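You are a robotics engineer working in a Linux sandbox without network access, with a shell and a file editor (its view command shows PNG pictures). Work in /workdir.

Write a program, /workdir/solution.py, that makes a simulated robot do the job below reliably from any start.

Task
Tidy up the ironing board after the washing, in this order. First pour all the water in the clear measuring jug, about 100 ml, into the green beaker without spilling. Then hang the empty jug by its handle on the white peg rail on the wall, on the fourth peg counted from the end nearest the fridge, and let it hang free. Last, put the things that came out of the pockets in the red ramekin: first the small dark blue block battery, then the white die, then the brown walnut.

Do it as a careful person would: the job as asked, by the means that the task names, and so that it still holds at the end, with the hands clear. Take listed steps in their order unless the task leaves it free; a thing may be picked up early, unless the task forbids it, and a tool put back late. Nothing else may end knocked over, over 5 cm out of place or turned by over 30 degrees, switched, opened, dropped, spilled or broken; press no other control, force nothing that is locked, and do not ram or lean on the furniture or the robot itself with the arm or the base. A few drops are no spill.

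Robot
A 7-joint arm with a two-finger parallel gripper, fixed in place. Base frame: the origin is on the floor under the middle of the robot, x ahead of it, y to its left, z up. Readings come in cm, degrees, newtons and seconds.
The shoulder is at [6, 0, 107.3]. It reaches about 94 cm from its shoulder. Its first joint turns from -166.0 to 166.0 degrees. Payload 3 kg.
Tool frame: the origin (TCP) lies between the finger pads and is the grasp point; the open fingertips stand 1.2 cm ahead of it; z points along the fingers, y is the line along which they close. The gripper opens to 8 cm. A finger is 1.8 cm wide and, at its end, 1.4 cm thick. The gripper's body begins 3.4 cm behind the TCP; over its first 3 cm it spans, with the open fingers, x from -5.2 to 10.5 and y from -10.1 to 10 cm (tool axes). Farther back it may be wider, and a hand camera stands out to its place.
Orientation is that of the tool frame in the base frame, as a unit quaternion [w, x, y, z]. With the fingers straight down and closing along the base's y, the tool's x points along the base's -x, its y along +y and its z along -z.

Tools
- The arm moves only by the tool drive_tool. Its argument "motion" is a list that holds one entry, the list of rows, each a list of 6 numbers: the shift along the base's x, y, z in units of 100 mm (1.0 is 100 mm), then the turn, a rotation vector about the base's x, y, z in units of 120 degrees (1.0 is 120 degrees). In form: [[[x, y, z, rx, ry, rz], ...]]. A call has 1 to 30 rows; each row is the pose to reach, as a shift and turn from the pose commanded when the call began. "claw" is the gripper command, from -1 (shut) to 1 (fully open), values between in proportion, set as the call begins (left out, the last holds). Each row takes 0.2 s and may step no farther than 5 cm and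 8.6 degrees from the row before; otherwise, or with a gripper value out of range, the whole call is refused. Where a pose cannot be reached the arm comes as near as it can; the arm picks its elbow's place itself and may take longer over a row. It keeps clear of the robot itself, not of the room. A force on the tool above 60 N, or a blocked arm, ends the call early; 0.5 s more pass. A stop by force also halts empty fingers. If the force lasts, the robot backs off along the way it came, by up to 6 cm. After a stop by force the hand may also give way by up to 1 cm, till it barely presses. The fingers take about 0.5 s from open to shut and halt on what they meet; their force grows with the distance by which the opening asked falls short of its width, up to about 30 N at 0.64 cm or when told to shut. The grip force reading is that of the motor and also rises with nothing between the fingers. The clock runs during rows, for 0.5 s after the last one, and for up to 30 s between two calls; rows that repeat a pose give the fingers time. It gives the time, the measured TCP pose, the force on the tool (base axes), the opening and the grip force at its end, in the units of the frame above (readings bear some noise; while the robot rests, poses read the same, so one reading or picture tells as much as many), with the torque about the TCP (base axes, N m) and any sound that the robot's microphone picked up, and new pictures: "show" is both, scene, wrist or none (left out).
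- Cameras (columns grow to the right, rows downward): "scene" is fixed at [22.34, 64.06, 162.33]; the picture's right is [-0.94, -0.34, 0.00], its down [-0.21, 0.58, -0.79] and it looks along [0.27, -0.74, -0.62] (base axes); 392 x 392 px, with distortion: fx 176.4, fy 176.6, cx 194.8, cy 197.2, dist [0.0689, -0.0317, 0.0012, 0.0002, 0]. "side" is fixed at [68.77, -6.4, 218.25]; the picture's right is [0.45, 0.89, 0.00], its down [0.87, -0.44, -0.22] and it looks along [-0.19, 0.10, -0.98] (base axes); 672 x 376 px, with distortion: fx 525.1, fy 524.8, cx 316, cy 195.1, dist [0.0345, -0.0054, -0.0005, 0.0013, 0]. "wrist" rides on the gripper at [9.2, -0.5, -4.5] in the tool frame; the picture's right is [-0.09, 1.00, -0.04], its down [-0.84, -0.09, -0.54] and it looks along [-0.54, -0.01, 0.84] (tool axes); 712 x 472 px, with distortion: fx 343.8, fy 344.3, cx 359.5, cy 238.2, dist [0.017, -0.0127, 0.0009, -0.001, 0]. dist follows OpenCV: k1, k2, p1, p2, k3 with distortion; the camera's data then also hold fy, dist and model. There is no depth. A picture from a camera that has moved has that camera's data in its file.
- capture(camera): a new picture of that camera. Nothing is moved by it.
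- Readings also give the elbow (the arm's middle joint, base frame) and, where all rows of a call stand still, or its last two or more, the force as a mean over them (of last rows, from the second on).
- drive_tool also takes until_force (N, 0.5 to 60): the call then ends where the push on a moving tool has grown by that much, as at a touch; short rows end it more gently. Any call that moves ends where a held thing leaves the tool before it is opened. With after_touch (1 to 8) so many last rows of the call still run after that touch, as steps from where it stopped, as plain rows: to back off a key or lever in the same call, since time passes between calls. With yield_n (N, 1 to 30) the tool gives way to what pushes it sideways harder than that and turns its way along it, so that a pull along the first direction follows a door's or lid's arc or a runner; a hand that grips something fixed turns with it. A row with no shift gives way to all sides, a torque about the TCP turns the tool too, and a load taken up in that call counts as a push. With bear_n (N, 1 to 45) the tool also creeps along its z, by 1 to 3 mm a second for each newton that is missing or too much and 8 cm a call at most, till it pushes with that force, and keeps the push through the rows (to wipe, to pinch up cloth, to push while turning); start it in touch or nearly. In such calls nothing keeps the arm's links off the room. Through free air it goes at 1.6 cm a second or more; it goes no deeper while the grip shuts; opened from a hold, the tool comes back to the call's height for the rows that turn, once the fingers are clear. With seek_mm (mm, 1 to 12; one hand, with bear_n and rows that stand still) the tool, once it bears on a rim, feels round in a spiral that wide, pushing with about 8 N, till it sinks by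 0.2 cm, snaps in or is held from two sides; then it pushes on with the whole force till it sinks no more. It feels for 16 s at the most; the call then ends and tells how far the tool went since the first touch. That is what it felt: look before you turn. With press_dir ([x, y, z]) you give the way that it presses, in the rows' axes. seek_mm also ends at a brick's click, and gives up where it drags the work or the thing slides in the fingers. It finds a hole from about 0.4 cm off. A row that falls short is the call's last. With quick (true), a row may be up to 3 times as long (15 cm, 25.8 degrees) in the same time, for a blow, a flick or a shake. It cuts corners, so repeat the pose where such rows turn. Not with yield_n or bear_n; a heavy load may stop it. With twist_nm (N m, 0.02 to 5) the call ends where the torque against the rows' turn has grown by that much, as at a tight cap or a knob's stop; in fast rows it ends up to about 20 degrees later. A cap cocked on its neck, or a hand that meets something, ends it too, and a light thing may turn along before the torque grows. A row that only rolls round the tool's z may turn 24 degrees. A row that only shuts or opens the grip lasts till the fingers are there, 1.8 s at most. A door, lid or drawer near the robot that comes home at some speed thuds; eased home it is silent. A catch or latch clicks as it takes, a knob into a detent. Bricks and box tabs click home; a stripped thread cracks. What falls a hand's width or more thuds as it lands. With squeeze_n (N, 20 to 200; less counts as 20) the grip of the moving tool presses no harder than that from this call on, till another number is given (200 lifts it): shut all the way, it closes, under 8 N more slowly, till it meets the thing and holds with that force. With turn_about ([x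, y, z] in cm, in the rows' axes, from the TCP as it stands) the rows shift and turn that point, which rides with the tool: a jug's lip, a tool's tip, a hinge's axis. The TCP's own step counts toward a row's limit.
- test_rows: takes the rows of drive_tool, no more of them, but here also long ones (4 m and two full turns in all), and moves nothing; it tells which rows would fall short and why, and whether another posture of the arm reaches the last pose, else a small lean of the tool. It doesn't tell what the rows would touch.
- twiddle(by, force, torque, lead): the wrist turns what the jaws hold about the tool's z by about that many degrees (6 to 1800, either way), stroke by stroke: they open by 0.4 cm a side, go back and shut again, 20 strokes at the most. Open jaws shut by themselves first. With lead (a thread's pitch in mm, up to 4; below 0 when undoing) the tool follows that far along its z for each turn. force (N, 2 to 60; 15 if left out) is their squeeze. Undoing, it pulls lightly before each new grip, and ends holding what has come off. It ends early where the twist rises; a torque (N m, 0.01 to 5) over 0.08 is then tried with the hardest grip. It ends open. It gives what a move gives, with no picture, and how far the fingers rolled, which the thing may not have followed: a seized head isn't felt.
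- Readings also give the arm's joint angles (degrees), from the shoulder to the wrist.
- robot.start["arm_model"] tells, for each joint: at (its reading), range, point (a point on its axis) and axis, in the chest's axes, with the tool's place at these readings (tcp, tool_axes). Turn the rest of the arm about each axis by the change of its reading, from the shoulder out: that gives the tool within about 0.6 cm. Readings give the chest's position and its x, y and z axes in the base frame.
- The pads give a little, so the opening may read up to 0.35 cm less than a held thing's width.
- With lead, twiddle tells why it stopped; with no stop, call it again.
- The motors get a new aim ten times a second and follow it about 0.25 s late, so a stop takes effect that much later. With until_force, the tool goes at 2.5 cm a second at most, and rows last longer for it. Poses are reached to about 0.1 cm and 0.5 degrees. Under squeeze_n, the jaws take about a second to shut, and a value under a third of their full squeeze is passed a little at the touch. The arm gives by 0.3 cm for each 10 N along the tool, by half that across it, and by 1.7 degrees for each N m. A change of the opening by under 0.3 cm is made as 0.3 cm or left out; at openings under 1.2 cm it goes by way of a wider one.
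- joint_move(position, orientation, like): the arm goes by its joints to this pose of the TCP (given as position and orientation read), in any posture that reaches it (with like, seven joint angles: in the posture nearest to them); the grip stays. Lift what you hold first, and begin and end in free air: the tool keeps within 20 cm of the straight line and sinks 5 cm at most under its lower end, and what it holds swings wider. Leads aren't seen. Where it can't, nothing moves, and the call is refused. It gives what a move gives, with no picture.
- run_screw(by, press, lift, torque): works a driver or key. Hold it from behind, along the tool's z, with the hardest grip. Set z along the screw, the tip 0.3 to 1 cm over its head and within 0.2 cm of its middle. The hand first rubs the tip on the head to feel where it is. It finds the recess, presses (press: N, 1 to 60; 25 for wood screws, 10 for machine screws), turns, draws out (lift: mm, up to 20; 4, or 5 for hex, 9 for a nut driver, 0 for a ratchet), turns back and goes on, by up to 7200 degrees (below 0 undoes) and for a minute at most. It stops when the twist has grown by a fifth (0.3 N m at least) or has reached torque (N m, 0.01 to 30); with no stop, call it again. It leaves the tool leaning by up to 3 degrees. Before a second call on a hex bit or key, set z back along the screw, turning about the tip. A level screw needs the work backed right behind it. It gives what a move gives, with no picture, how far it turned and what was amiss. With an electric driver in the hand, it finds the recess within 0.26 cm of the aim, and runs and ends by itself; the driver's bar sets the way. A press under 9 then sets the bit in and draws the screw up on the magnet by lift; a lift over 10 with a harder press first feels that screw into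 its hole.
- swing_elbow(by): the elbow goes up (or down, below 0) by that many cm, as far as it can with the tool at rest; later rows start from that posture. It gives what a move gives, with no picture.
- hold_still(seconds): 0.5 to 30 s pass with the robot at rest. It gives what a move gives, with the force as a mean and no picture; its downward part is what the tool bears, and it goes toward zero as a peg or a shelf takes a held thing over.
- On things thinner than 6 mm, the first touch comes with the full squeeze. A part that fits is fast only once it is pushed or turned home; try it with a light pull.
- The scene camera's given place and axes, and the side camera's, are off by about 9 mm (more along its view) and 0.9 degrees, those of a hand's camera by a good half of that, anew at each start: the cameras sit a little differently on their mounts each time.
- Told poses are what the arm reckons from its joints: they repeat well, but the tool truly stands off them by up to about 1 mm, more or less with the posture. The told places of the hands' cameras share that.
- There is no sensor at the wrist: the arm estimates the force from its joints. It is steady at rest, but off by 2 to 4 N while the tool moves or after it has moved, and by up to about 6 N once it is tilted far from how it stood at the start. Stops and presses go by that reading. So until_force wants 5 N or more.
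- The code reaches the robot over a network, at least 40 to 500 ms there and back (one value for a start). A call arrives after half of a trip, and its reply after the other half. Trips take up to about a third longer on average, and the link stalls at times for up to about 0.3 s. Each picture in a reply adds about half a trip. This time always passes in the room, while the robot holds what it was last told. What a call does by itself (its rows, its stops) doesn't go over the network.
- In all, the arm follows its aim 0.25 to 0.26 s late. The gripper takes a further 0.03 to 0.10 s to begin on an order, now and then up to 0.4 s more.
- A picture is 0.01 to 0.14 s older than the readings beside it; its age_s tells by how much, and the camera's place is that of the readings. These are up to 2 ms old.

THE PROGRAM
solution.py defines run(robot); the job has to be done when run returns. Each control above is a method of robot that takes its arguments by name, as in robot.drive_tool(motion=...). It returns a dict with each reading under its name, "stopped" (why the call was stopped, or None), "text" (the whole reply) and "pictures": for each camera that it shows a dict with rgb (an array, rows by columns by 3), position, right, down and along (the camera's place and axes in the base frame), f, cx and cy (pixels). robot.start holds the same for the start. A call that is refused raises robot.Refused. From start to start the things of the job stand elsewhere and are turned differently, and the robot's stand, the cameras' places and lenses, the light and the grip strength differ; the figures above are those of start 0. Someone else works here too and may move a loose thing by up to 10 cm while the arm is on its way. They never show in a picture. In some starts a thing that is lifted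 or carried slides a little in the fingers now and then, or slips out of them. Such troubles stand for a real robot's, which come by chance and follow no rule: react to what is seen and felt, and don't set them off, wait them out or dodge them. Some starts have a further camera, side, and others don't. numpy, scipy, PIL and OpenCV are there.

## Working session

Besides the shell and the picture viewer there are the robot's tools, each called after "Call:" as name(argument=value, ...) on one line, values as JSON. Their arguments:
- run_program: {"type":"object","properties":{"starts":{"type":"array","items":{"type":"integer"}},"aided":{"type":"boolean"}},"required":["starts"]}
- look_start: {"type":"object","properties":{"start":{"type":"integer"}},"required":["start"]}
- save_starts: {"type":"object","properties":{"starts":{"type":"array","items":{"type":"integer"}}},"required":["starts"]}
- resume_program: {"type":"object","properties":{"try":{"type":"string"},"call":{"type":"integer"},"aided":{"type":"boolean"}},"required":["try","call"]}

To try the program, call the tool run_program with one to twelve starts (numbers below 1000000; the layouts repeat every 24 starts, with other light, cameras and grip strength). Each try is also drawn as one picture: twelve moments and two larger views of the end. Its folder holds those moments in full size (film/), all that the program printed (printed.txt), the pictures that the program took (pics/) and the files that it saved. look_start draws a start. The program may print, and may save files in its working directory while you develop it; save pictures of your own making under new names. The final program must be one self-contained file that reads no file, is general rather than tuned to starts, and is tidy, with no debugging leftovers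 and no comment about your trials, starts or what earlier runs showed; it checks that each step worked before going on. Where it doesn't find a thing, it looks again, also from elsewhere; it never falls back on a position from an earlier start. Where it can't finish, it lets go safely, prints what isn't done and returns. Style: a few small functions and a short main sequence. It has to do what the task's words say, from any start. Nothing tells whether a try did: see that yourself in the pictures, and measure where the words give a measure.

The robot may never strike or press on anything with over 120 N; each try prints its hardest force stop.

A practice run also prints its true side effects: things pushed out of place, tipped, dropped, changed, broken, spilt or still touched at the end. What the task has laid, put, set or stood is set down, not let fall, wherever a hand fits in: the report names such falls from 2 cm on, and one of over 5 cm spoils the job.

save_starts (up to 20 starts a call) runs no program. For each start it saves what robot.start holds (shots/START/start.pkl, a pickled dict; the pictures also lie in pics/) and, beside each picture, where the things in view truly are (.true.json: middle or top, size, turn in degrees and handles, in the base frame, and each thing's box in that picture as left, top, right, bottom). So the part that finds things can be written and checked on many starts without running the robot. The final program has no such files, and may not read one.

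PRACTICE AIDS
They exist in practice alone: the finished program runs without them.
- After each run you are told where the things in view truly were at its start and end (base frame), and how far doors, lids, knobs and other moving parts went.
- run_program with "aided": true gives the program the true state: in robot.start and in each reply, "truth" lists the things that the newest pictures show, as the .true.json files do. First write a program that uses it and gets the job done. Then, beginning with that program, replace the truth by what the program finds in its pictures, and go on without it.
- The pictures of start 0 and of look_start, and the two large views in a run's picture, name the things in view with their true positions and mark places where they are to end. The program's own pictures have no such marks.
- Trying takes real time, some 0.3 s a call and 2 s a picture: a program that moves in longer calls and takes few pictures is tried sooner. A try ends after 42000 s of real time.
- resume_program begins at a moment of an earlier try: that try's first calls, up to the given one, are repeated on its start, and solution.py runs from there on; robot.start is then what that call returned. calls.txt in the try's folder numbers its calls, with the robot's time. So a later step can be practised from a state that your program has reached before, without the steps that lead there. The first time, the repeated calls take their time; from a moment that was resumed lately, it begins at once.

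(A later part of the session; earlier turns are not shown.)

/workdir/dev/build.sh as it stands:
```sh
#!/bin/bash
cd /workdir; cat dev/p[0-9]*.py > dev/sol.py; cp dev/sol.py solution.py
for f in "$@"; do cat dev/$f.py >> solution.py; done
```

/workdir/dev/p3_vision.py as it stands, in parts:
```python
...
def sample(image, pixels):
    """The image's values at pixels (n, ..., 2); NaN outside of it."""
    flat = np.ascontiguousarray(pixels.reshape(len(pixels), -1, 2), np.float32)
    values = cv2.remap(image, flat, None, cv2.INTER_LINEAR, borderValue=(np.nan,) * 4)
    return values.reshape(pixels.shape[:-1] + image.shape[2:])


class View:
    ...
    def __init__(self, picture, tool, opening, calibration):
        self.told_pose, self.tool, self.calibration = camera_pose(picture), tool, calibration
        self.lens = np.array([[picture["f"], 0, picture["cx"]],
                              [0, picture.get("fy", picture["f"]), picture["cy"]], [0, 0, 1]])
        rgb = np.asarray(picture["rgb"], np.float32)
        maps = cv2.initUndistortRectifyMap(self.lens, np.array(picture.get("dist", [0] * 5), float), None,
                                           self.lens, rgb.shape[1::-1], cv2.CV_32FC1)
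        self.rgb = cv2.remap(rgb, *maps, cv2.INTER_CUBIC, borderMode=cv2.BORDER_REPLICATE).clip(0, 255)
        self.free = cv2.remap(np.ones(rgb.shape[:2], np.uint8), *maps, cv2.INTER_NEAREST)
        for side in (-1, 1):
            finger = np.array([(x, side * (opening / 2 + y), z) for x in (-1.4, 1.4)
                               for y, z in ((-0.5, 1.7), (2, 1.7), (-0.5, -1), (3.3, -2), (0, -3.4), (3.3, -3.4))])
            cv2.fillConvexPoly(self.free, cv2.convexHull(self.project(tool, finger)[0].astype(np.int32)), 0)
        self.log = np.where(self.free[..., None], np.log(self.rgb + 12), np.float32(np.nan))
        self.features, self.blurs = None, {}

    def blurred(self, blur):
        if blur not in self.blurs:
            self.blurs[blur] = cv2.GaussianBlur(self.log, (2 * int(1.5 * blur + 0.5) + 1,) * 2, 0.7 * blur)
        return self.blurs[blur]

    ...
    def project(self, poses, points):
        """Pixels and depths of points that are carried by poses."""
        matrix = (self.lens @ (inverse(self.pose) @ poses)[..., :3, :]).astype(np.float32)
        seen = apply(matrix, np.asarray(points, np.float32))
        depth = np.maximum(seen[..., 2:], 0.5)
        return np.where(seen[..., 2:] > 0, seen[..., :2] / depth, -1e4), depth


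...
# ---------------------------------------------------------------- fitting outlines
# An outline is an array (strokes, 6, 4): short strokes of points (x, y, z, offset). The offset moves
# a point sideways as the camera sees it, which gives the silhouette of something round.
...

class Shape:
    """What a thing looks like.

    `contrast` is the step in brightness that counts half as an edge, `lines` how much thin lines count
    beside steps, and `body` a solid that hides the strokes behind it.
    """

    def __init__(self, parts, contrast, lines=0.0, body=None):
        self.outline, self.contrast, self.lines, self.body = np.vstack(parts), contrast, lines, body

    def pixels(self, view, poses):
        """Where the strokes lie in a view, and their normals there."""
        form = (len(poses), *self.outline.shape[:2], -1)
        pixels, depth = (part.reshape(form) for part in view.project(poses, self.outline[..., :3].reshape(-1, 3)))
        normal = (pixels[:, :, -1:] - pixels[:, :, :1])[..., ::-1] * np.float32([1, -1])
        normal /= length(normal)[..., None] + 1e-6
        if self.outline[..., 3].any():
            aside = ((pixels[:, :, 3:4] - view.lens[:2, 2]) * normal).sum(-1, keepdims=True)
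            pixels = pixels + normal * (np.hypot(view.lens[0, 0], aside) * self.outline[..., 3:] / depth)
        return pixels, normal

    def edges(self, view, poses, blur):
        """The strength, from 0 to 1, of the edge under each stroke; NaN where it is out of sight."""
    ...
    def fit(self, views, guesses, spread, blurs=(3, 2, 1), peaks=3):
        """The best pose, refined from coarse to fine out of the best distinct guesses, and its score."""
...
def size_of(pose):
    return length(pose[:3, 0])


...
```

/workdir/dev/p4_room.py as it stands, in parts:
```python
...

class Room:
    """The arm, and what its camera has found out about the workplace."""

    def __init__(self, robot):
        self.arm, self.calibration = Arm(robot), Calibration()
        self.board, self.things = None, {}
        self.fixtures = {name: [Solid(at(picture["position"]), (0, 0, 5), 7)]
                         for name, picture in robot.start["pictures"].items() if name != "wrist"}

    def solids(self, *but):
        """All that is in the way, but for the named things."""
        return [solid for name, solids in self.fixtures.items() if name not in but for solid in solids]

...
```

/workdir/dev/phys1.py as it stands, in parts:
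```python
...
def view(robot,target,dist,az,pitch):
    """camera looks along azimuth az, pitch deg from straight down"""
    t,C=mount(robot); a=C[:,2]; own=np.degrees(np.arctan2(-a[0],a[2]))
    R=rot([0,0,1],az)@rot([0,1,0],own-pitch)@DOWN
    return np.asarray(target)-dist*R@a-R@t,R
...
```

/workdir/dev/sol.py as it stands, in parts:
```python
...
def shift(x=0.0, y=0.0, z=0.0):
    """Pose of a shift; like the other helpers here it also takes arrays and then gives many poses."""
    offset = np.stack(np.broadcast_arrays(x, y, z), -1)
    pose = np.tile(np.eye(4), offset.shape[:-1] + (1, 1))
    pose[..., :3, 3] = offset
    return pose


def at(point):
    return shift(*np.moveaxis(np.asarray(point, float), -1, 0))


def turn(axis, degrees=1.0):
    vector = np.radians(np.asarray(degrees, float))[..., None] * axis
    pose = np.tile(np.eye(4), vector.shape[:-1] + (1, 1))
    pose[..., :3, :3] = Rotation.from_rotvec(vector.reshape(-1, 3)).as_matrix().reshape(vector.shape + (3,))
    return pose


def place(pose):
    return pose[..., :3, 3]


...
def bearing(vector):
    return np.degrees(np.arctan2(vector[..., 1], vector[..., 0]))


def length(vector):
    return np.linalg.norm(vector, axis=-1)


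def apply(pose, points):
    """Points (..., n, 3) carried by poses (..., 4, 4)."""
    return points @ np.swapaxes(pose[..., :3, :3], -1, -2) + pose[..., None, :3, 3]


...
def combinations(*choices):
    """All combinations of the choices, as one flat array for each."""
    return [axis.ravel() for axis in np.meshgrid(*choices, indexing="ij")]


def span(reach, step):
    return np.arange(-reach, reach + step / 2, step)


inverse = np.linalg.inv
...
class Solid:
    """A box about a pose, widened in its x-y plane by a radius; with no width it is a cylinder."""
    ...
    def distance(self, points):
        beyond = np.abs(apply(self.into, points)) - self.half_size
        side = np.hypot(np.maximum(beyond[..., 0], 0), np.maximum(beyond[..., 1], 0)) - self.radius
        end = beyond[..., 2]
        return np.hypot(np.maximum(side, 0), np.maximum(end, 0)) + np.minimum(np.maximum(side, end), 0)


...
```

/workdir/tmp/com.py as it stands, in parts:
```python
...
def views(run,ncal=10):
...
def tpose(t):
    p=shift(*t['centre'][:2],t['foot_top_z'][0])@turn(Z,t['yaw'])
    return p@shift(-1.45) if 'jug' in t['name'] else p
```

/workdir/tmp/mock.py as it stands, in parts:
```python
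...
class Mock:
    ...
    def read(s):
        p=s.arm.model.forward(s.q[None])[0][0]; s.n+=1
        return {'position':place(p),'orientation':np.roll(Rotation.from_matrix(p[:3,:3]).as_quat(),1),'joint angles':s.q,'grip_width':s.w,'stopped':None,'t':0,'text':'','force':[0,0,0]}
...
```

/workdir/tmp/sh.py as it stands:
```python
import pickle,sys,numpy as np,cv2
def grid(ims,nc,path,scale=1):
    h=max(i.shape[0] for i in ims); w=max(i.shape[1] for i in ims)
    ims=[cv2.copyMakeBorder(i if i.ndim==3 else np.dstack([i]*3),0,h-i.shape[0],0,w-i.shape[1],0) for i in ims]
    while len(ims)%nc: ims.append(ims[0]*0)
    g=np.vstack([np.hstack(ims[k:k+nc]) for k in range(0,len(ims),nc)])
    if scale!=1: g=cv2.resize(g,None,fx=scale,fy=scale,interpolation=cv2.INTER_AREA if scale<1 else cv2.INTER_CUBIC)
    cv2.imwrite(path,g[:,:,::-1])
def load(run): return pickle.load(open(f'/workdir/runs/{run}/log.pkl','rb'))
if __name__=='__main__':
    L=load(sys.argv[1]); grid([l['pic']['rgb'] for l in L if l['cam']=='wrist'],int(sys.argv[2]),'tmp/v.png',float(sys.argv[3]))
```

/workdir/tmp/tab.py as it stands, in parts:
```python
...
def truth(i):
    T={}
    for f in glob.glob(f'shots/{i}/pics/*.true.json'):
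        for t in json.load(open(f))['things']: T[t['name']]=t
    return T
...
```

View /workdir/tmp/v.png

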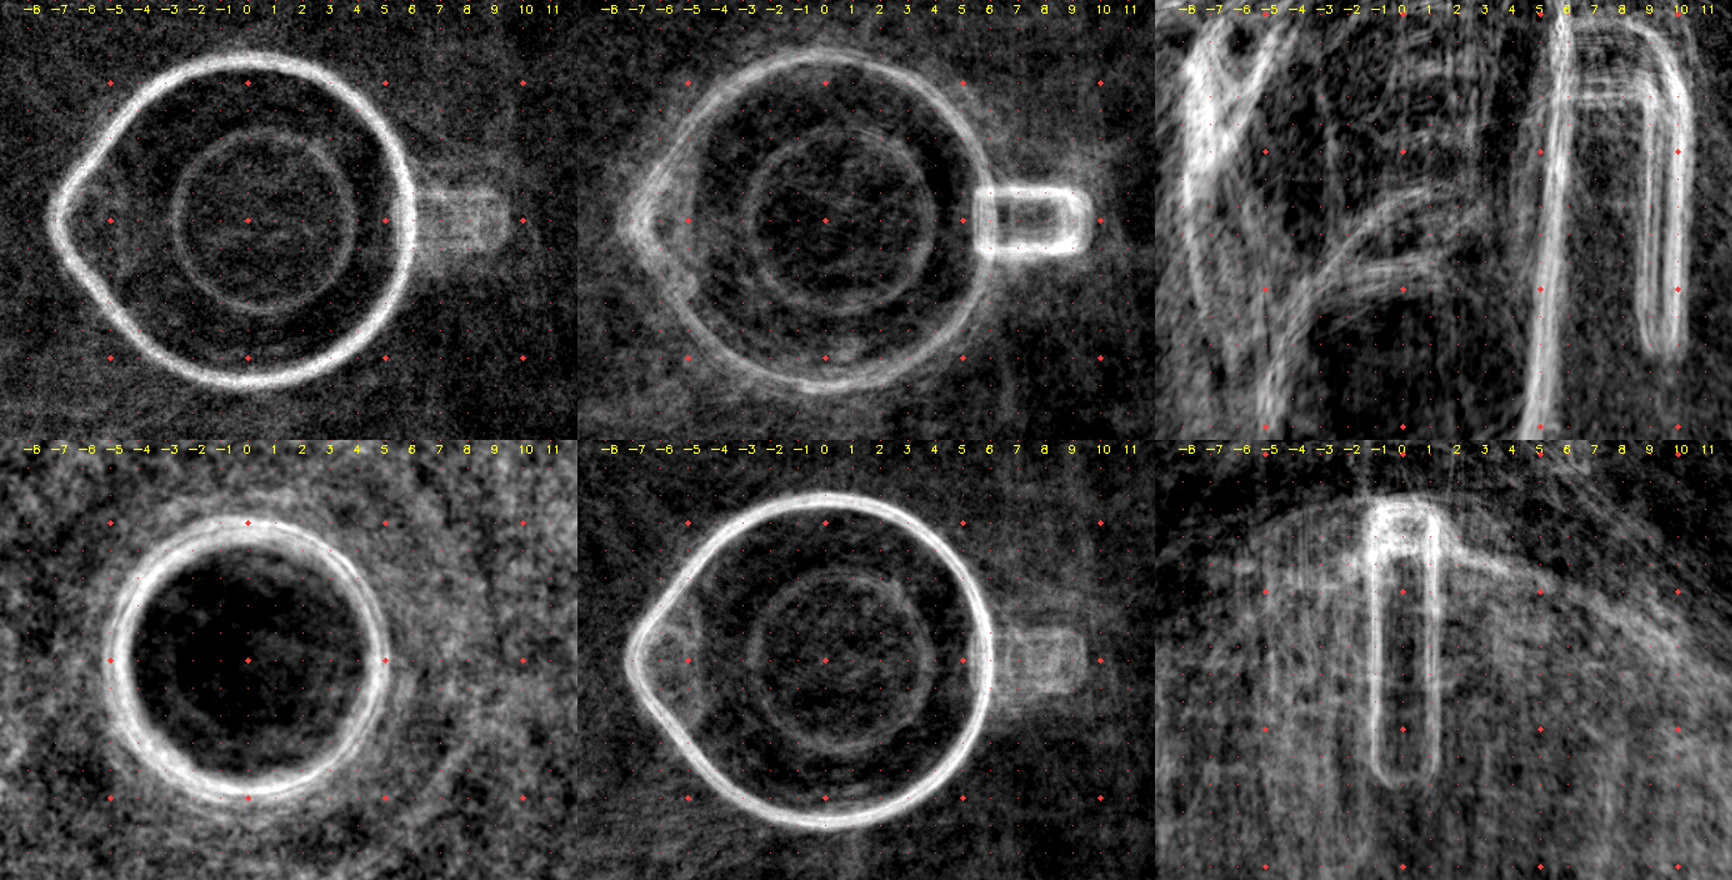

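```bash
cd /workdir && python3 - <<'EOF'
s=open('dev/p3_vision.py').read()
a=s.index('# An outline is an array'); b=s.index('class Shape:')
s=s[:a]+'''# An outline is an array (strokes, 6, 6): short strokes of six points. Each point is the middle of an
# ellipsoid with three signed half axes, and is seen at that one's silhouette; a sharp edge has none.

def strokes(corners, size, half_axes=0.0):
    """A line through corners, cut into strokes of about this size."""
    corners = np.hstack(np.broadcast_arrays(corners, half_axes)).astype(float)
    along = np.r_[0, np.cumsum(length(np.diff(corners[:, :3], axis=0)))]
    count = 6 * max(1, round(along[-1] / size))
    spots = (np.arange(count) + 0.5) / count * along[-1]
    return np.stack([np.interp(spots, along, column) for column in corners.T], -1).reshape(-1, 6, 6)


def flanks(corners, size, half_axes):
    """Both silhouettes of something round, given by points on its axis."""
    return np.vstack([strokes(corners, size, np.multiply(half_axes, side)) for side in (-1, 1)])


def ring(radius, height, count=49):
    angles = np.linspace(0, 2 * np.pi, count)
    return np.stack([radius * np.cos(angles), radius * np.sin(angles), np.full(count, height)], -1)


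'''+s[b:]
a=s.index('        if self.outline[..., 3].any():'); b=s.index('        return pixels, normal')
s=s[:a]+'''        if self.outline[..., 3].any():
            lines = np.concatenate([normal, -(normal * pixels[:, :, 3:4]).sum(-1, keepdims=True)], -1)
            planes = lines @ (view.lens @ (inverse(view.pose) @ poses)[:, None, :3, :3]).astype(np.float32)
            bulges = np.sqrt(self.outline[..., 3:] ** 2 @ np.swapaxes(planes, -1, -2) ** 2)
            pixels = pixels + normal * np.sign(self.outline[..., 3:4]) * bulges / depth
'''+s[b:]
s=s.replace("self.outline, self.contrast, self.lines, self.body = np.vstack(parts), contrast, lines, body","self.outline = np.vstack(parts).astype(np.float32)\n        self.contrast, self.lines, self.body = contrast, lines, body")
s=s.replace('''        self.features, self.blurs = None, {}
''','''        self.features, self.tints, self.blurs = None, None, {}

    def balance(self, board):
        """Set `tints`: red and blue against green, with the board's grey cloth for white."""
        tints = self.blurred(1.5)[..., ::2] - self.blurred(1.5)[..., 1:2]
        pixels = self.project(board, CLOTH)[0]
        cloth, terms = sample(tints, pixels[None])[0], np.c_[pixels, np.ones(len(pixels))]
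        plain, slopes = np.isfinite(cloth[:, 0]), np.zeros((3, 2))
        for _ in range(4 if plain.sum() > 20 else 0):
            slopes = np.linalg.lstsq(terms[plain], cloth[plain], rcond=None)[0]
            misses = length(cloth - terms @ slopes)
            plain = misses <= np.nanpercentile(misses, 70)
        rows, columns = np.indices(self.free.shape)[..., None]
        self.tints = (tints - columns * slopes[0] - rows * slopes[1] - slopes[2]).astype(np.float32)
''')
open('dev/p3_vision.py','w').write(s)
s=open('dev/p4_room.py').read()
room=s[s.index('class Room:'):]
open('dev/p5_room.py','w').write(room)
import os; os.remove('dev/p4_room.py')
open('dev/p4_things.py','w').write('''# ---------------------------------------------------------------- what there is
# The frames of board and rail have y toward the wall, so x points to the right as one faces it: to the
# fridge's end of the room. The board's origin is on its top, a peg's in its knob, a thing's in its foot.

BOARD_SIDE = [(-37, 0, 0), (-37, 17.5, 0), (-35.5, 18.9, 0), (33.5, 18.9, 0), (41, 17.3, 0), (72, 4.5, 0),
              (73.5, 2, 0), (73.5, 0, 0)]
BOARD = Shape([strokes(np.multiply(BOARD_SIDE, (1, side, 1)), 9) for side in (-1, 1)], 0.15)


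def inset(points):
    """How far points in the board's frame lie within its edge."""
    x, y = points[..., 0], np.abs(points[..., 1])
    return np.min([x + 37, 73.5 - x, 18.9 - y, 31.6 - 0.38 * x - 0.92 * y], 0)


CLOTH = np.stack(combinations(np.arange(-36, 73.0), span(18, 1), 0), -1)
CLOTH = CLOTH[inset(CLOTH) > 0]


def find_board(views, shoulder):
    """The ironing board's pose and how well it fits."""
    heading, along, away = combinations(np.arange(-75, 36, 3), np.arange(-39, 61, 3), np.arange(25, 80, 2))
    poses = at(shoulder - 19.5 * Z) @ turn(Z, heading) @ shift(along, away)
    return BOARD.fit(views, poses, (2, 1.5, 1.5, 0, 0, 1.5, 0.015), (6, 3, 1.5), 8)


def level(views, board):
    """The board, raised or lowered to where the grain of its cloth agrees in all views."""
    boards = board @ shift(z=span(3, 0.04))
    grain = np.nan_to_num([sample((view.blurred(1) - view.blurred(3)).mean(2).clip(-0.05, 0.05),
                                  view.project(boards, CLOTH[inset(CLOTH) > 2])[0]) for view in views])
    return boards[np.argmax((grain.sum(0) ** 2).mean(1) / (grain ** 2).sum(0).mean(1))]


class Thing(Shape):
    """A loose thing. Its `skin` points show its `tint`; `stances` are the ways in which it may stand."""

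    def __init__(self, name, parts, solids, skin, tint, stances=np.eye(4), contrast=0.2, lines=0.0, body=None):
        super().__init__(parts, contrast, lines, body)
        self.name, self.solids, self.skin, self.tint = name, solids, np.vstack(skin), np.float32(tint)
        self.stances = np.reshape(stances, (-1, 4, 4))

    def colouring(self, views, poses):
        """The share of the skin that shows the thing's tint."""
        tints = np.hstack([sample(view.tints, view.project(poses, self.skin)[0]) for view in views])
        depth = (tints @ self.tint / length(self.tint) ** 2).clip(0.75, 1.7)
        alike = np.exp(-(length(tints - depth[..., None] * self.tint) / (0.02 + 0.3 * length(self.tint))) ** 2)
        return np.nansum(alike, 1) / (0.8 * np.isfinite(alike).sum(1) + 0.2 * alike.shape[1])

    def score(self, views, poses, blur=1.0):
        return super().score(views, poses, blur) * np.minimum(0.1 + 1.5 * self.colouring(views, poses), 1)


def cup(name, tint, radii, height, wall):
    """Something round and open at the top, with its radii from the foot to the rim."""
    heights = np.linspace(0.1, height - 0.1, len(radii))
    parts = [strokes(ring(radius, z), 1.5) for radius, z in
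             ((radii[0], 0.1), (radii[-1], heights[-1]), (radii[-1] - wall, heights[-1]))]
    parts.append(flanks(heights[:, None] * Z, 1.5, np.array(radii)[:, None]))
    skin = [ring(np.interp(z, heights, radii) - wall / 2, z, 13) for z in (0.4 * height, 0.7 * height, height)]
    middle, half_size = shift(z=height / 2), (0, 0, height / 2)
    return Thing(name, parts, [Solid(middle, half_size, max(radii))], skin, tint,
                 body=Solid(middle @ shift(z=-0.2), half_size, radii[0]))


def block(name, tint, size, stances, contrast):
    half_size = np.divide(size, 2)
    corners = np.stack(combinations((-1, 1), (-1, 1), (0, 2)), -1) * half_size
    edges = [strokes(pair, 1.2) for pair in itertools.combinations(corners, 2) if (pair[0] != pair[1]).sum() == 1]
    body = Solid(shift(z=half_size[2]), half_size)
    return Thing(name, edges, [body], [0.6 * corners + 0.4 * half_size * Z], tint, stances, contrast, body=body)


BEAKER = cup("beaker", (-0.37, -0.35), (2.7, 3.55), 9.5, 0.15)
RAMEKIN = cup("ramekin", (0.5, 0.0), (3.75, 4.3), 4.2, 0.4)
DOSING_BALL = cup("dosing ball", (-0.45, 0.25), (2.2, 3.1, 3.2, 2.7), 5.5, 0.2)
BATTERY = block("battery", (-0.39, 0.51), (4.5, 1.7, 2.6), [
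    turn(Z, yaw) @ face for yaw in range(0, 180, 15)
    for face in (np.eye(4), shift(0, 1.3, 0.85) @ turn(X, 90), shift(-1.3, 0, 2.25) @ turn(Y, 90))], 0.3)
DIE = block("die", (0.05, -0.12), (1.7, 1.7, 1.7), turn(Z, range(0, 90, 15)), 0.15)
WALNUT = Thing("walnut", [strokes(ring(0.5, 1.5), 0.2, (1.35, 1.05, 1.4))],
               [Solid(shift(z=1.5), (0.35, 0, 1.5), 1.55)], [ring(1.0, 1.5, 9)], (0.4, -0.5),
               turn(Z, range(0, 180, 30)), 0.3)

JUG_RIM = ring(5.85 + 1.15 * np.exp(-(np.linspace(-180, 180, 49) / 24) ** 2), 14.45)
JUG_HANDLE = [(6.2, 0, 13.15), (8.3, 0, 13.15), (9.2, 0, 12.7), (9.5, 0, 11.7), (9.25, 0, 3)]
JUG_PARTS = [strokes(JUG_RIM, 1.3), flanks([(0, 0, 0.5), (0, 0, 12)], 2, [[5.1], [5.8]]),
             strokes(ring(5.0, 0.1), 2.5), flanks(JUG_HANDLE, 1.2, (0.72, 1.15, 0.7))]


class Jug(Thing):
    """The clear jug. Its tint is that of the water in it, which helps to find it but may be missing."""

    def score(self, views, poses, blur=1.0):
        return Shape.score(self, views, poses, blur) * np.minimum(1 + self.colouring(views, poses), 1.5)


JUG = Jug("jug", JUG_PARTS, [Solid(shift(z=7.25), (0, 0, 7.25), 6), Solid(shift(1.5, 0, 8.3), (7.5, 0, 5.7), 1.2)],
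          [ring(2, 1.3, 6), ring(4, 1.3, 13)], (-0.065, 0.0), turn(Z, range(0, 360, 6)), 0.06, 1.0)
THINGS = [RAMEKIN, BEAKER, DOSING_BALL, JUG, BATTERY, WALNUT, DIE]


def search(thing, views, spots):
    """The best pose of a thing that stands at one of the spots, and its score."""
    spots = spots[np.argsort(-thing.score(views, spots, 2))[:25]]
    return thing.fit(views, spots[:, None] @ thing.stances, (0.4, 0.4, 0, 0, 0, 5, 0.015), (2, 2, 1))


''')
EOF
dev/build.sh; cat > tmp/t11.py <<'EOF'
from com import *
BB=pickle.load(open('tmp/boards2.pkl','rb'))
sym=dict(jug=360,battery=180,die=90,walnut=180)
def err(p,t,n):
    T=tpose(t); c=place(p@inverse(th.solids[0].into)); y=(bearing(p[:3,0])-t['yaw']+sym.get(n,1)/2)%sym.get(n,1)-sym.get(n,1)/2
    return f"{length((c-place(T))[:2]):.2f}/{y:.0f}/{size_of(p):.2f}"
for i in map(int,sys.argv[1:]):
    V=views(f'010_start{i}',30); b=level([v for v in V[3:] if v.tag!='rail'][:8],BB[i]); t0=time.time()
    for v in V: v.balance(b)
    o=[f"{i} z{b[2,3]-V[-1].truth['ramekin']['foot_top_z'][0]:.2f}"]; o2=['   close']
    for th in THINGS:
        n=th.name.split()[-1]; spots=b@at(CLOTH); p,s=search(th,V[3:7],spots)
        far=spots[length(place(spots)-place(p))>5]; s2=search(th,V[3:7],far)[1]
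        o.append(f"{n[:3]} {err(p,V[6].truth[n],n) if n!='ball' else place(inverse(b)@p)[:2].round()} {s:.2f}>{s2:.2f}")
        C=[v for v in V if n in v.tag and n!='ball']
        if C:
            p,s=search(th,C,spots[length(place(spots)-place(p))<13]); d=length(place(spots)-place(p)); s2=search(th,C,spots[(d>4)&(d<15)])[1]
            o2.append(f"{n[:3]} {err(p,C[-1].truth[n],n)} {s:.2f}>{s2:.2f} c{th.colouring(C,p[None])[0]:.1f}")
    print(' | '.join(o),round(time.time()-t0)); print(' | '.join(o2))
EOF
export OMP_NUM_THREADS=1 OPENBLAS_NUM_THREADS=1; (python3 tmp/t11.py 0 1 2 3 4 5 6 > tmp/a.txt 2>&1 & python3 tmp/t11.py 7 8 9 10 11 12 > tmp/b.txt 2>&1; wait); cat tmp/a.txt tmp/b.txt
```

```text
0 z-0.02 | ram 0.06/-0/1.02 0.34>0.06 | bea 0.17/-0/1.00 0.54>0.11 | bal [33.  6.] 0.54>0.11 | jug 0.11/-1/1.00 0.92>0.68 | bat 0.10/0/0.99 0.48>0.29 | wal 0.81/14/0.98 0.30>0.09 | die 0.05/3/1.04 0.64>0.38 21
   close | ram 0.09/0/1.01 0.45>0.05 c0.5 | bea 0.17/0/1.03 0.59>0.12 c0.6 | jug 0.26/1/1.01 0.90>0.61 c0.7 | bat 0.10/-0/1.00 0.45>0.28 c0.8 | wal 0.90/25/0.96 0.37>0.05 c0.7 | die 0.08/12/1.05 0.61>0.06 c0.8
1 z0.03 | ram 0.11/0/1.01 0.40>0.07 | bea 0.17/0/1.01 0.63>0.23 | bal [34.  6.] 0.52>0.10 | jug 0.19/0/0.99 0.91>0.57 | bat 0.04/-4/1.01 0.43>0.25 | wal 0.91/-48/0.96 0.36>0.07 | die 0.13/-9/1.01 0.58>0.34 20
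   close | ram 0.06/-0/1.00 0.58>0.12 c0.6 | bea 0.14/-0/1.01 0.54>0.24 c0.6 | jug 0.16/1/1.00 0.90>0.54 c0.8 | bat 0.05/1/0.99 0.51>0.13 c0.9 | wal 1.00/-16/0.90 0.38>0.06 c0.6 | die 0.29/17/1.00 0.55>0.33 c0.6
2 z0.19 | ram 0.19/-0/1.01 0.33>0.05 | bea 0.21/-0/1.01 0.69>0.10 | bal [33.  6.] 0.54>0.09 | jug 0.07/0/1.00 0.93>0.55 | bat 0.33/2/0.97 0.45>0.14 | wal 0.89/57/1.00 0.32>0.05 | die 0.28/5/1.01 0.36>0.30 15
   close
3 z-0.12 | ram 0.08/0/1.02 0.36>0.06 | bea 0.23/-0/1.00 0.62>0.10 | bal [33.  6.] 0.55>0.13 | jug 0.16/1/1.00 0.86>0.55 | bat 0.02/0/0.97 0.57>0.29 | wal 0.83/20/1.01 0.36>0.06 | die 27.40/12/0.89 0.48>0.56 20
   close | ram 0.06/0/1.01 0.47>0.05 c0.5 | bea 0.16/0/1.02 0.67>0.16 c0.6 | jug 0.13/0/1.00 0.83>0.59 c0.8 | bat 0.23/-0/0.96 0.52>0.16 c0.8 | wal 0.77/-49/1.04 0.37>0.04 c0.6 | die 30.57/-7/0.92 0.33>0.33 c0.6
4 z0.17 | ram 0.13/0/1.01 0.37>0.07 | bea 0.30/-0/0.99 0.42>0.06 | bal [33.  6.] 0.65>0.13 | jug 0.16/-0/1.00 0.75>0.57 | bat 0.18/-3/0.98 0.43>0.39 | wal 0.87/-32/1.04 0.37>0.08 | die 0.12/-4/1.02 0.58>0.19 20
   close | ram 0.07/0/1.01 0.45>0.06 c0.5 | bea 0.20/-0/1.01 0.66>0.10 c0.6 | jug 0.11/-0/1.00 0.87>0.60 c0.6 | bat 0.06/-1/0.96 0.43>0.19 c0.7 | wal 0.75/28/1.02 0.38>0.05 c0.5 | die 0.05/1/0.99 0.52>0.12 c0.9
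5 z-0.03 | ram 0.06/-0/1.02 0.40>0.07 | bea 0.14/0/1.01 0.50>0.36 | bal [33.  6.] 0.54>0.08 | jug 0.13/0/0.99 0.89>0.58 | bat 0.04/-1/1.01 0.54>0.21 | wal 0.97/-10/0.92 0.47>0.08 | die 0.12/-9/0.97 0.58>0.31 21
   close | ram 0.11/-0/1.01 0.51>0.07 c0.5 | bea 0.16/-0/1.03 0.64>0.14 c0.6 | jug 0.14/-0/1.00 0.91>0.61 c0.7 | bat 0.07/-1/0.97 0.44>0.25 c1.0 | wal 0.88/7/0.93 0.44>0.04 c0.6 | die 0.12/-1/1.05 0.60>0.09 c0.9
6 z0.05 | ram 0.11/-0/1.01 0.51>0.07 | bea 0.28/-0/1.01 0.63>0.09 | bal [33.  6.] 0.56>0.12 | jug 0.14/1/1.01 0.92>0.64 | bat 0.01/-3/1.01 0.46>0.18 | wal 1.27/-73/1.08 0.32>0.10 | die 0.07/3/0.98 0.65>0.27 19
   close | ram 0.07/0/1.00 0.56>0.09 c0.5 | bea 0.25/-0/1.02 0.67>0.17 c0.6 | jug 0.15/1/1.00 1.00>0.73 c0.8 | bat 0.13/1/0.98 0.52>0.29 c0.8 | wal 1.20/-65/1.02 0.38>0.03 c0.7 | die 0.04/2/0.99 0.64>0.14 c0.9
7 z0.01 | ram 0.11/0/1.00 0.55>0.08 | bea 0.22/0/0.99 0.51>0.08 | bal [33.  6.] 0.55>0.10 | jug 0.13/0/1.00 0.87>0.55 | bat 0.02/-1/1.01 0.47>0.26 | wal 1.16/25/0.92 0.37>0.07 | die 0.08/-3/0.97 0.64>0.18 21
   close | ram 0.05/-0/1.01 0.61>0.06 c0.6 | bea 0.17/-0/1.02 0.66>0.13 c0.6 | jug 0.06/-0/1.00 0.92>0.60 c0.8 | bat 0.07/0/0.97 0.44>0.24 c0.9 | wal 1.03/-3/1.05 0.34>0.04 c0.6 | die 0.05/-8/0.98 0.57>0.25 c0.9
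8 z-0.03 | ram 0.14/-0/1.01 0.51>0.08 | bea 0.15/-0/1.00 0.62>0.07 | bal [33.  6.] 0.59>0.17 | jug 0.11/-0/1.00 0.92>0.67 | bat 0.16/-1/1.00 0.49>0.23 | wal 0.71/51/1.03 0.38>0.11 | die 0.16/8/1.03 0.64>0.35 21
   close | ram 0.07/0/1.00 0.60>0.07 c0.6 | bea 0.14/-0/1.01 0.63>0.10 c0.6 | jug 0.08/0/1.00 0.91>0.61 c0.8 | bat 0.20/0/1.00 0.54>0.20 c0.7 | wal 1.09/-55/0.95 0.43>0.10 c0.7 | die 0.18/-5/1.05 0.62>0.17 c0.9
9 z-0.05 | ram 0.15/-0/0.99 0.53>0.10 | bea 0.03/-0/0.99 0.54>0.10 | bal [34.  6.] 0.57>0.16 | jug 0.14/0/1.00 0.89>0.63 | bat 24.72/-59/1.06 0.32>0.49 | wal 1.18/21/1.02 0.36>0.06 | die 0.04/-14/0.98 0.49>0.32 20
   close | ram 0.14/0/1.00 0.61>0.08 c0.6 | bea 0.09/-0/1.01 0.64>0.14 c0.6 | jug 0.18/-1/1.00 0.96>0.68 c0.6 | bat 33.01/-14/0.96 0.30>0.31 c0.5 | wal 0.83/-62/1.03 0.35>0.06 c0.6 | die 0.14/23/0.94 0.48>0.19 c1.0
10 z0.03 | ram 0.05/-0/1.01 0.42>0.06 | bea 0.24/0/1.00 0.55>0.09 | bal [33.  6.] 0.57>0.14 | jug 0.21/-1/0.99 0.95>0.58 | bat 0.05/-2/1.00 0.48>0.32 | wal 0.60/11/1.04 0.33>0.09 | die 0.07/3/0.99 0.65>0.34 20
   close | ram 0.06/-0/1.01 0.53>0.14 c0.5 | bea 0.21/-0/1.02 0.62>0.39 c0.6 | jug 0.19/0/1.00 0.92>0.62 c0.8 | bat 0.03/0/0.99 0.48>0.26 c1.0 | wal 0.86/26/1.03 0.32>0.08 c0.6 | die 0.15/0/0.97 0.60>0.08 c0.8
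11 z0.02 | ram 0.08/-0/1.02 0.40>0.06 | bea 0.16/-0/0.99 0.57>0.08 | bal [33.  6.] 0.54>0.09 | jug 0.16/-0/1.00 0.88>0.61 | bat 13.50/33/0.92 0.27>0.43 | wal 0.82/-67/1.04 0.35>0.09 | die 0.28/21/0.90 0.60>0.34 19
   close | ram 0.06/-0/1.00 0.39>0.05 c0.4 | jug 0.14/0/1.00 0.91>0.64 c0.9 | bat 15.28/-7/0.99 0.23>0.46 c0.5 | wal 0.99/-84/1.03 0.37>0.05 c0.7 | die 0.09/-1/0.98 0.62>0.25 c0.9
12 z-0.05 | ram 0.07/0/1.01 0.37>0.05 | bea 0.23/-0/1.00 0.48>0.09 | bal [33.  6.] 0.52>0.12 | jug 0.09/1/1.00 0.86>0.55 | bat 0.11/1/0.98 0.44>0.23 | wal 0.75/-59/0.96 0.27>0.09 | die 0.10/-1/1.00 0.58>0.22 21
   close | ram 0.06/-0/1.00 0.53>0.05 c0.5 | bea 0.23/-0/1.01 0.64>0.11 c0.6 | jug 0.09/1/1.00 0.88>0.58 c0.8 | bat 0.13/-0/0.98 0.44>0.21 c0.9 | wal 0.82/-49/0.97 0.33>0.04 c0.6 | die 0.12/-2/1.04 0.60>0.26 c0.9
```

```bash
cd /workdir && cat > tmp/t12.py <<'EOF'
from com import *
BB=pickle.load(open('tmp/boards2.pkl','rb'))
D=[]
for i in (0,1,3,4,5,6,7,8,9,10,11,12):
    V=views(f'010_start{i}',30); V=[v for v in V[10:] if 'jug' not in v.tag]; D.append(V)
    for v in V: v.balance(BB[i])
def sc(th,n): return round(float(np.mean([Shape.score(th,[v],tpose(v.truth[n])[None])[0] for V in D for v in V if n in v.tag])),3)
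print('beaker foot',[(r,sc(cup('b',(0,1),(r,3.55),9.5,.15),'beaker')) for r in (2.5,2.6,2.7,2.8,2.9,3,3.1)])
print('beaker rim',[(r,sc(cup('b',(0,1),(2.9,r),9.5,.15),'beaker')) for r in (3.45,3.5,3.55,3.6,3.65)])
print('ram foot',[(r,sc(cup('b',(0,1),(r,4.3),4.2,.4),'ramekin')) for r in (3.5,3.65,3.75,3.85,4,4.1)])
print('ram wall',[(r,sc(cup('b',(0,1),(3.75,4.3),4.2,r),'ramekin')) for r in (.2,.25,.3,.35,.4,.5)])
print('die',[(r,sc(block('b',(0,1),(r,r,r),np.eye(4),.15),'die')) for r in (1.4,1.5,1.55,1.6,1.7,1.8)], [V[-1].truth['die']['size'] for V in D])
def wal(a,b,c,r=.5): return Thing("walnut", [strokes(ring(r, 1.5), 0.4*r, (r-a,r-b,r-c))],[Solid(shift(z=1.5), (0.35, 0, 1.5), 1.55)], [ring(1.0, 1.5, 9)], (0.4, -0.5),turn(Z, range(0, 180, 30)), 0.3)
print('wal',[(p,sc(wal(*p),'walnut')) for p in ((1.9,1.55,1.5),(1.8,1.5,1.5),(1.75,1.45,1.45),(1.7,1.5,1.5),(1.7,1.4,1.4),(1.8,1.4,1.5))],[V[-1].truth['walnut']['size'] for V in D][:6])
def test(th,n,sym):
    E=[]
    for V in D:
        C=[v for v in V if n in v.tag]; t=C[-1].truth[n]; x,y=combinations(span(3,1)+.4,span(3,1)+.3)
        p,s=search(th,C,at(place(tpose(t)))@shift(x,y)); E.append((length(place(p)-place(tpose(t))),(bearing(p[:3,0])-t['yaw']+sym/2)%sym-sym/2,size_of(p),s))
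    E=np.array(E); print(E[:,0].max().round(2),E[:,1].round(),E[:,2].mean().round(2),E[:,3].min().round(2))
for sz in (1.5,1.6):
    for c in (.15,.5): test(block("die", (0.05, -0.12), (sz,sz,1.65), turn(Z, range(0, 90, 15)), c),'die',90)
test(wal(1.8,1.5,1.5),'walnut',180)
EOF
python3 tmp/t12.py
```

```text
beaker foot [(2.5, 0.5), (2.6, 0.508), (2.7, 0.518), (2.8, 0.522), (2.9, 0.525), (3, 0.52), (3.1, 0.514)]
beaker rim [(3.45, 0.509), (3.5, 0.52), (3.55, 0.525), (3.6, 0.522), (3.65, 0.517)]
ram foot [(3.5, 0.547), (3.65, 0.554), (3.75, 0.563), (3.85, 0.574), (4, 0.558), (4.1, 0.557)]
ram wall [(0.2, 0.537), (0.25, 0.552), (0.3, 0.57), (0.35, 0.575), (0.4, 0.563), (0.5, 0.507)]
die [(1.4, 0.417), (1.5, 0.448), (1.55, 0.466), (1.6, 0.49), (1.7, 0.519), (1.8, 0.516)] [[1.9, 1.9, 1.9], [1.9, 1.9, 1.9], [1.7, 1.7, 1.7], [1.8, 1.8, 1.8], [1.8, 1.8, 1.8], [1.8, 1.8, 1.8], [1.7, 1.7, 1.7], [1.9, 1.9, 1.9], [1.7, 1.7, 1.7], [1.7, 1.7, 1.7], [1.7, 1.7, 1.7], [1.8, 1.8, 1.8]]
wal [((1.9, 1.55, 1.5), 0.387), ((1.8, 1.5, 1.5), 0.42), ((1.75, 1.45, 1.45), 0.434), ((1.7, 1.5, 1.5), 0.431), ((1.7, 1.4, 1.4), 0.436), ((1.8, 1.4, 1.5), 0.429)] [[3.8, 3.1, 3.0], [3.8, 3.1, 3.0], [3.8, 3.1, 3.0], [3.8, 3.1, 3.0], [3.8, 3.1, 3.0], [3.8, 3.1, 3.0]]
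0.7 [  2. -32.   9. -44.   4. -24.  14.   2.  -7.   2.  -1. -29.] 1.01 0.49
0.83 [  2.  37.   7. -44.   4.   4.  -0.   1.  -7.   1.  -1. -28.] 1.02 0.24
0.28 [12. 16.  9.  0. -2.  3. 10. -2. -7. -4. -1. -3.] 1.03 0.49
0.24 [11.  4.  5. -1. -2.  2.  5. -2. -7.  1. -1. -2.] 1.04 0.25
0.37 [ -9. -12.  -1. -10. -15.  -9. -17.  -5. -21. -45. -24. -18.] 0.97 0.32
```

```bash
cd /workdir && python3 - <<'EOF'
s=open('dev/p4_things.py').read()
s=s.replace("(2.7, 3.55), 9.5","(2.9, 3.55), 9.5").replace("(3.75, 4.3), 4.2, 0.4","(3.85, 4.3), 4.2, 0.35")
s=s.replace("(1.7, 1.7, 1.7), turn(Z, range(0, 90, 15)), 0.15)","(1.76, 1.76, 1.76), turn(Z, range(0, 90, 15)), 0.4)")
s=s.replace("0.2, (1.35, 1.05, 1.4))]","0.2, (-1.25, -0.93, -0.93))]")
s=s.replace('''    spots = spots[np.argsort(-thing.score(views, spots, 2))[:25]]
    return thing.fit(views, spots[:, None] @ thing.stances, (0.4, 0.4, 0, 0, 0, 5, 0.015), (2, 2, 1))''','''    spots = spots[np.argsort(-thing.score(views, spots, 2))[:30]]
    return thing.fit(views, spots[:, None] @ thing.stances, (0.4, 0.4, 0, 0, 0, 6, 0.02), (2, 2, 1))''')
open('dev/p4_things.py','w').write(s)
s=open('tmp/t11.py').read()
s=s.replace("    for th in THINGS:","    free=b@at(CLOTH)\n    for th in THINGS:").replace("spots=b@at(CLOTH); p,s=search(th,V[3:7],spots)","spots=free; p,s=search(th,V[3:7],spots); free=free[th.solids[0].distance(apply(inverse(p),place(free))+Z)>.5]")
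s=s.replace("print(' | '.join(o),round(time.time()-t0)); print(' | '.join(o2))","print(' | '.join(o[:1]+o[-3:]+o2[-3:]))")
open('tmp/t11.py','w').write(s)
EOF
dev/build.sh; cat > tmp/par.sh <<'EOF'
#!/bin/bash
# par.sh script args... : split args over 2 processes
export OMP_NUM_THREADS=1 OPENBLAS_NUM_THREADS=1; s=$1; shift; n=$(( ($#+1)/2 ))
python3 $s "${@:1:$n}" > /tmp/a.txt 2>&1 & python3 $s "${@:$((n+1))}" > /tmp/b.txt 2>&1; wait; cat /tmp/a.txt /tmp/b.txt
EOF
chmod +x tmp/par.sh; tmp/par.sh tmp/t11.py $(seq 0 12); python3 -c "
import sys; sys.path[:0]=['tmp']
from com import *
ims=[]
for i in (0,1,4,6,7,12):
    V=views(f'010_start{i}'); ims+=[v.rgb.astype(np.uint8) for v in V[7:10]]
grid(ims,3,'tmp/v.png',.6)"
```

```text
0 z-0.02 | bat 0.10/0/0.98 0.48>0.29 | wal 0.22/-11/1.00 0.40>0.10 | die 0.03/3/1.05 0.44>0.13 | bat 0.10/-0/1.00 0.45>0.28 c0.8 | wal 0.18/-9/1.01 0.46>0.04 c0.9 | die 0.09/8/1.04 0.41>0.02 c0.8
1 z0.03 | bat 0.03/2/1.02 0.45>0.23 | wal 0.19/-1/0.97 0.49>0.08 | die 0.10/-7/0.99 0.37>0.08 | bat 0.05/1/0.99 0.51>0.09 c0.9 | wal 0.13/-14/0.99 0.54>0.04 c0.9 | die 0.05/-1/1.04 0.39>0.19 c0.8
2 z0.19 | bat 0.33/2/0.97 0.45>0.15 | wal 0.17/-13/0.95 0.46>0.04 | die 0.29/3/0.99 0.22>0.13 |    close
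3 z-0.12 | bat 0.02/0/0.96 0.57>0.18 | wal 0.11/2/0.93 0.53>0.05 | die 0.11/-6/0.96 0.35>0.28 | bat 0.23/-0/0.96 0.52>0.25 c0.8 | wal 0.10/-18/0.98 0.55>0.04 c0.9 | die 0.03/0/0.95 0.30>0.04 c1.0
4 z0.17 | bat 0.21/-2/0.97 0.43>0.29 | wal 0.23/0/0.97 0.48>0.07 | die 0.05/3/1.00 0.37>0.12 | bat 0.06/-1/0.96 0.43>0.19 c0.7 | wal 0.20/11/0.99 0.49>0.04 c0.8 | die 0.06/0/0.95 0.31>0.08 c0.9
5 z-0.03 | bat 0.04/-1/1.02 0.54>0.22 | wal 0.20/1/1.01 0.55>0.08 | die 0.12/-7/0.95 0.39>0.19 | bat 0.07/-1/0.98 0.44>0.25 c1.0 | wal 0.24/-15/1.01 0.54>0.04 c0.9 | die 0.12/-2/1.01 0.40>0.05 c0.9
6 z0.05 | bat 0.01/-3/1.01 0.46>0.17 | wal 0.36/-9/0.99 0.45>0.12 | die 0.08/2/0.98 0.46>0.11 | bat 0.13/1/0.97 0.52>0.30 c0.8 | wal 0.31/-5/0.99 0.48>0.21 c1.0 | die 0.03/2/0.96 0.43>0.08 c0.9
7 z0.01 | bat 0.02/-1/1.01 0.47>0.22 | wal 0.13/-16/0.99 0.43>0.05 | die 0.07/-3/0.96 0.43>0.10 | bat 0.07/0/0.97 0.44>0.27 c0.9 | wal 0.09/-15/0.99 0.44>0.04 c0.9 | die 0.05/-7/0.95 0.36>0.13 c0.9
8 z-0.03 | bat 0.16/-1/1.00 0.49>0.23 | wal 0.12/10/0.99 0.49>0.10 | die 0.14/7/1.02 0.43>0.08 | bat 0.20/0/1.00 0.54>0.16 c0.7 | wal 0.14/-5/1.00 0.52>0.12 c0.9 | die 0.11/-0/1.05 0.42>0.09 c0.9
9 z-0.05 | bat 0.23/1/1.01 0.49>0.27 | wal 0.20/-10/0.99 0.46>0.05 | die 0.07/-12/0.95 0.29>0.11 | bat 0.14/1/0.98 0.42>0.13 c0.5 | wal 0.11/-63/1.02 0.44>0.05 c1.0 | die 0.10/3/0.92 0.29>0.11 c1.0
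10 z0.03 | bat 0.04/-1/1.00 0.49>0.29 | wal 0.69/14/1.05 0.39>0.09 | die 0.05/2/0.96 0.45>0.18 | bat 0.03/0/0.99 0.48>0.26 c1.0 | wal 0.49/40/0.92 0.32>0.03 c0.4 | die 0.03/0/0.94 0.39>0.04 c0.9
11 z0.02 | bat 0.16/-2/1.02 0.43>0.20 | wal 0.02/-24/0.95 0.46>0.09 | die 0.22/11/0.90 0.39>0.16 | bat 0.09/1/0.97 0.46>0.14 c0.9 | wal 0.06/-26/0.99 0.46>0.04 c0.9 | die 0.09/-1/0.95 0.41>0.19 c0.9
12 z-0.05 | bat 0.11/1/0.98 0.44>0.23 | wal 0.09/5/0.96 0.42>0.07 | die 0.09/-2/0.96 0.37>0.12 | bat 0.14/-0/0.98 0.44>0.23 c0.9 | wal 0.08/-7/0.98 0.43>0.04 c0.8 | die 0.12/-2/1.01 0.39>0.14 c0.9
```

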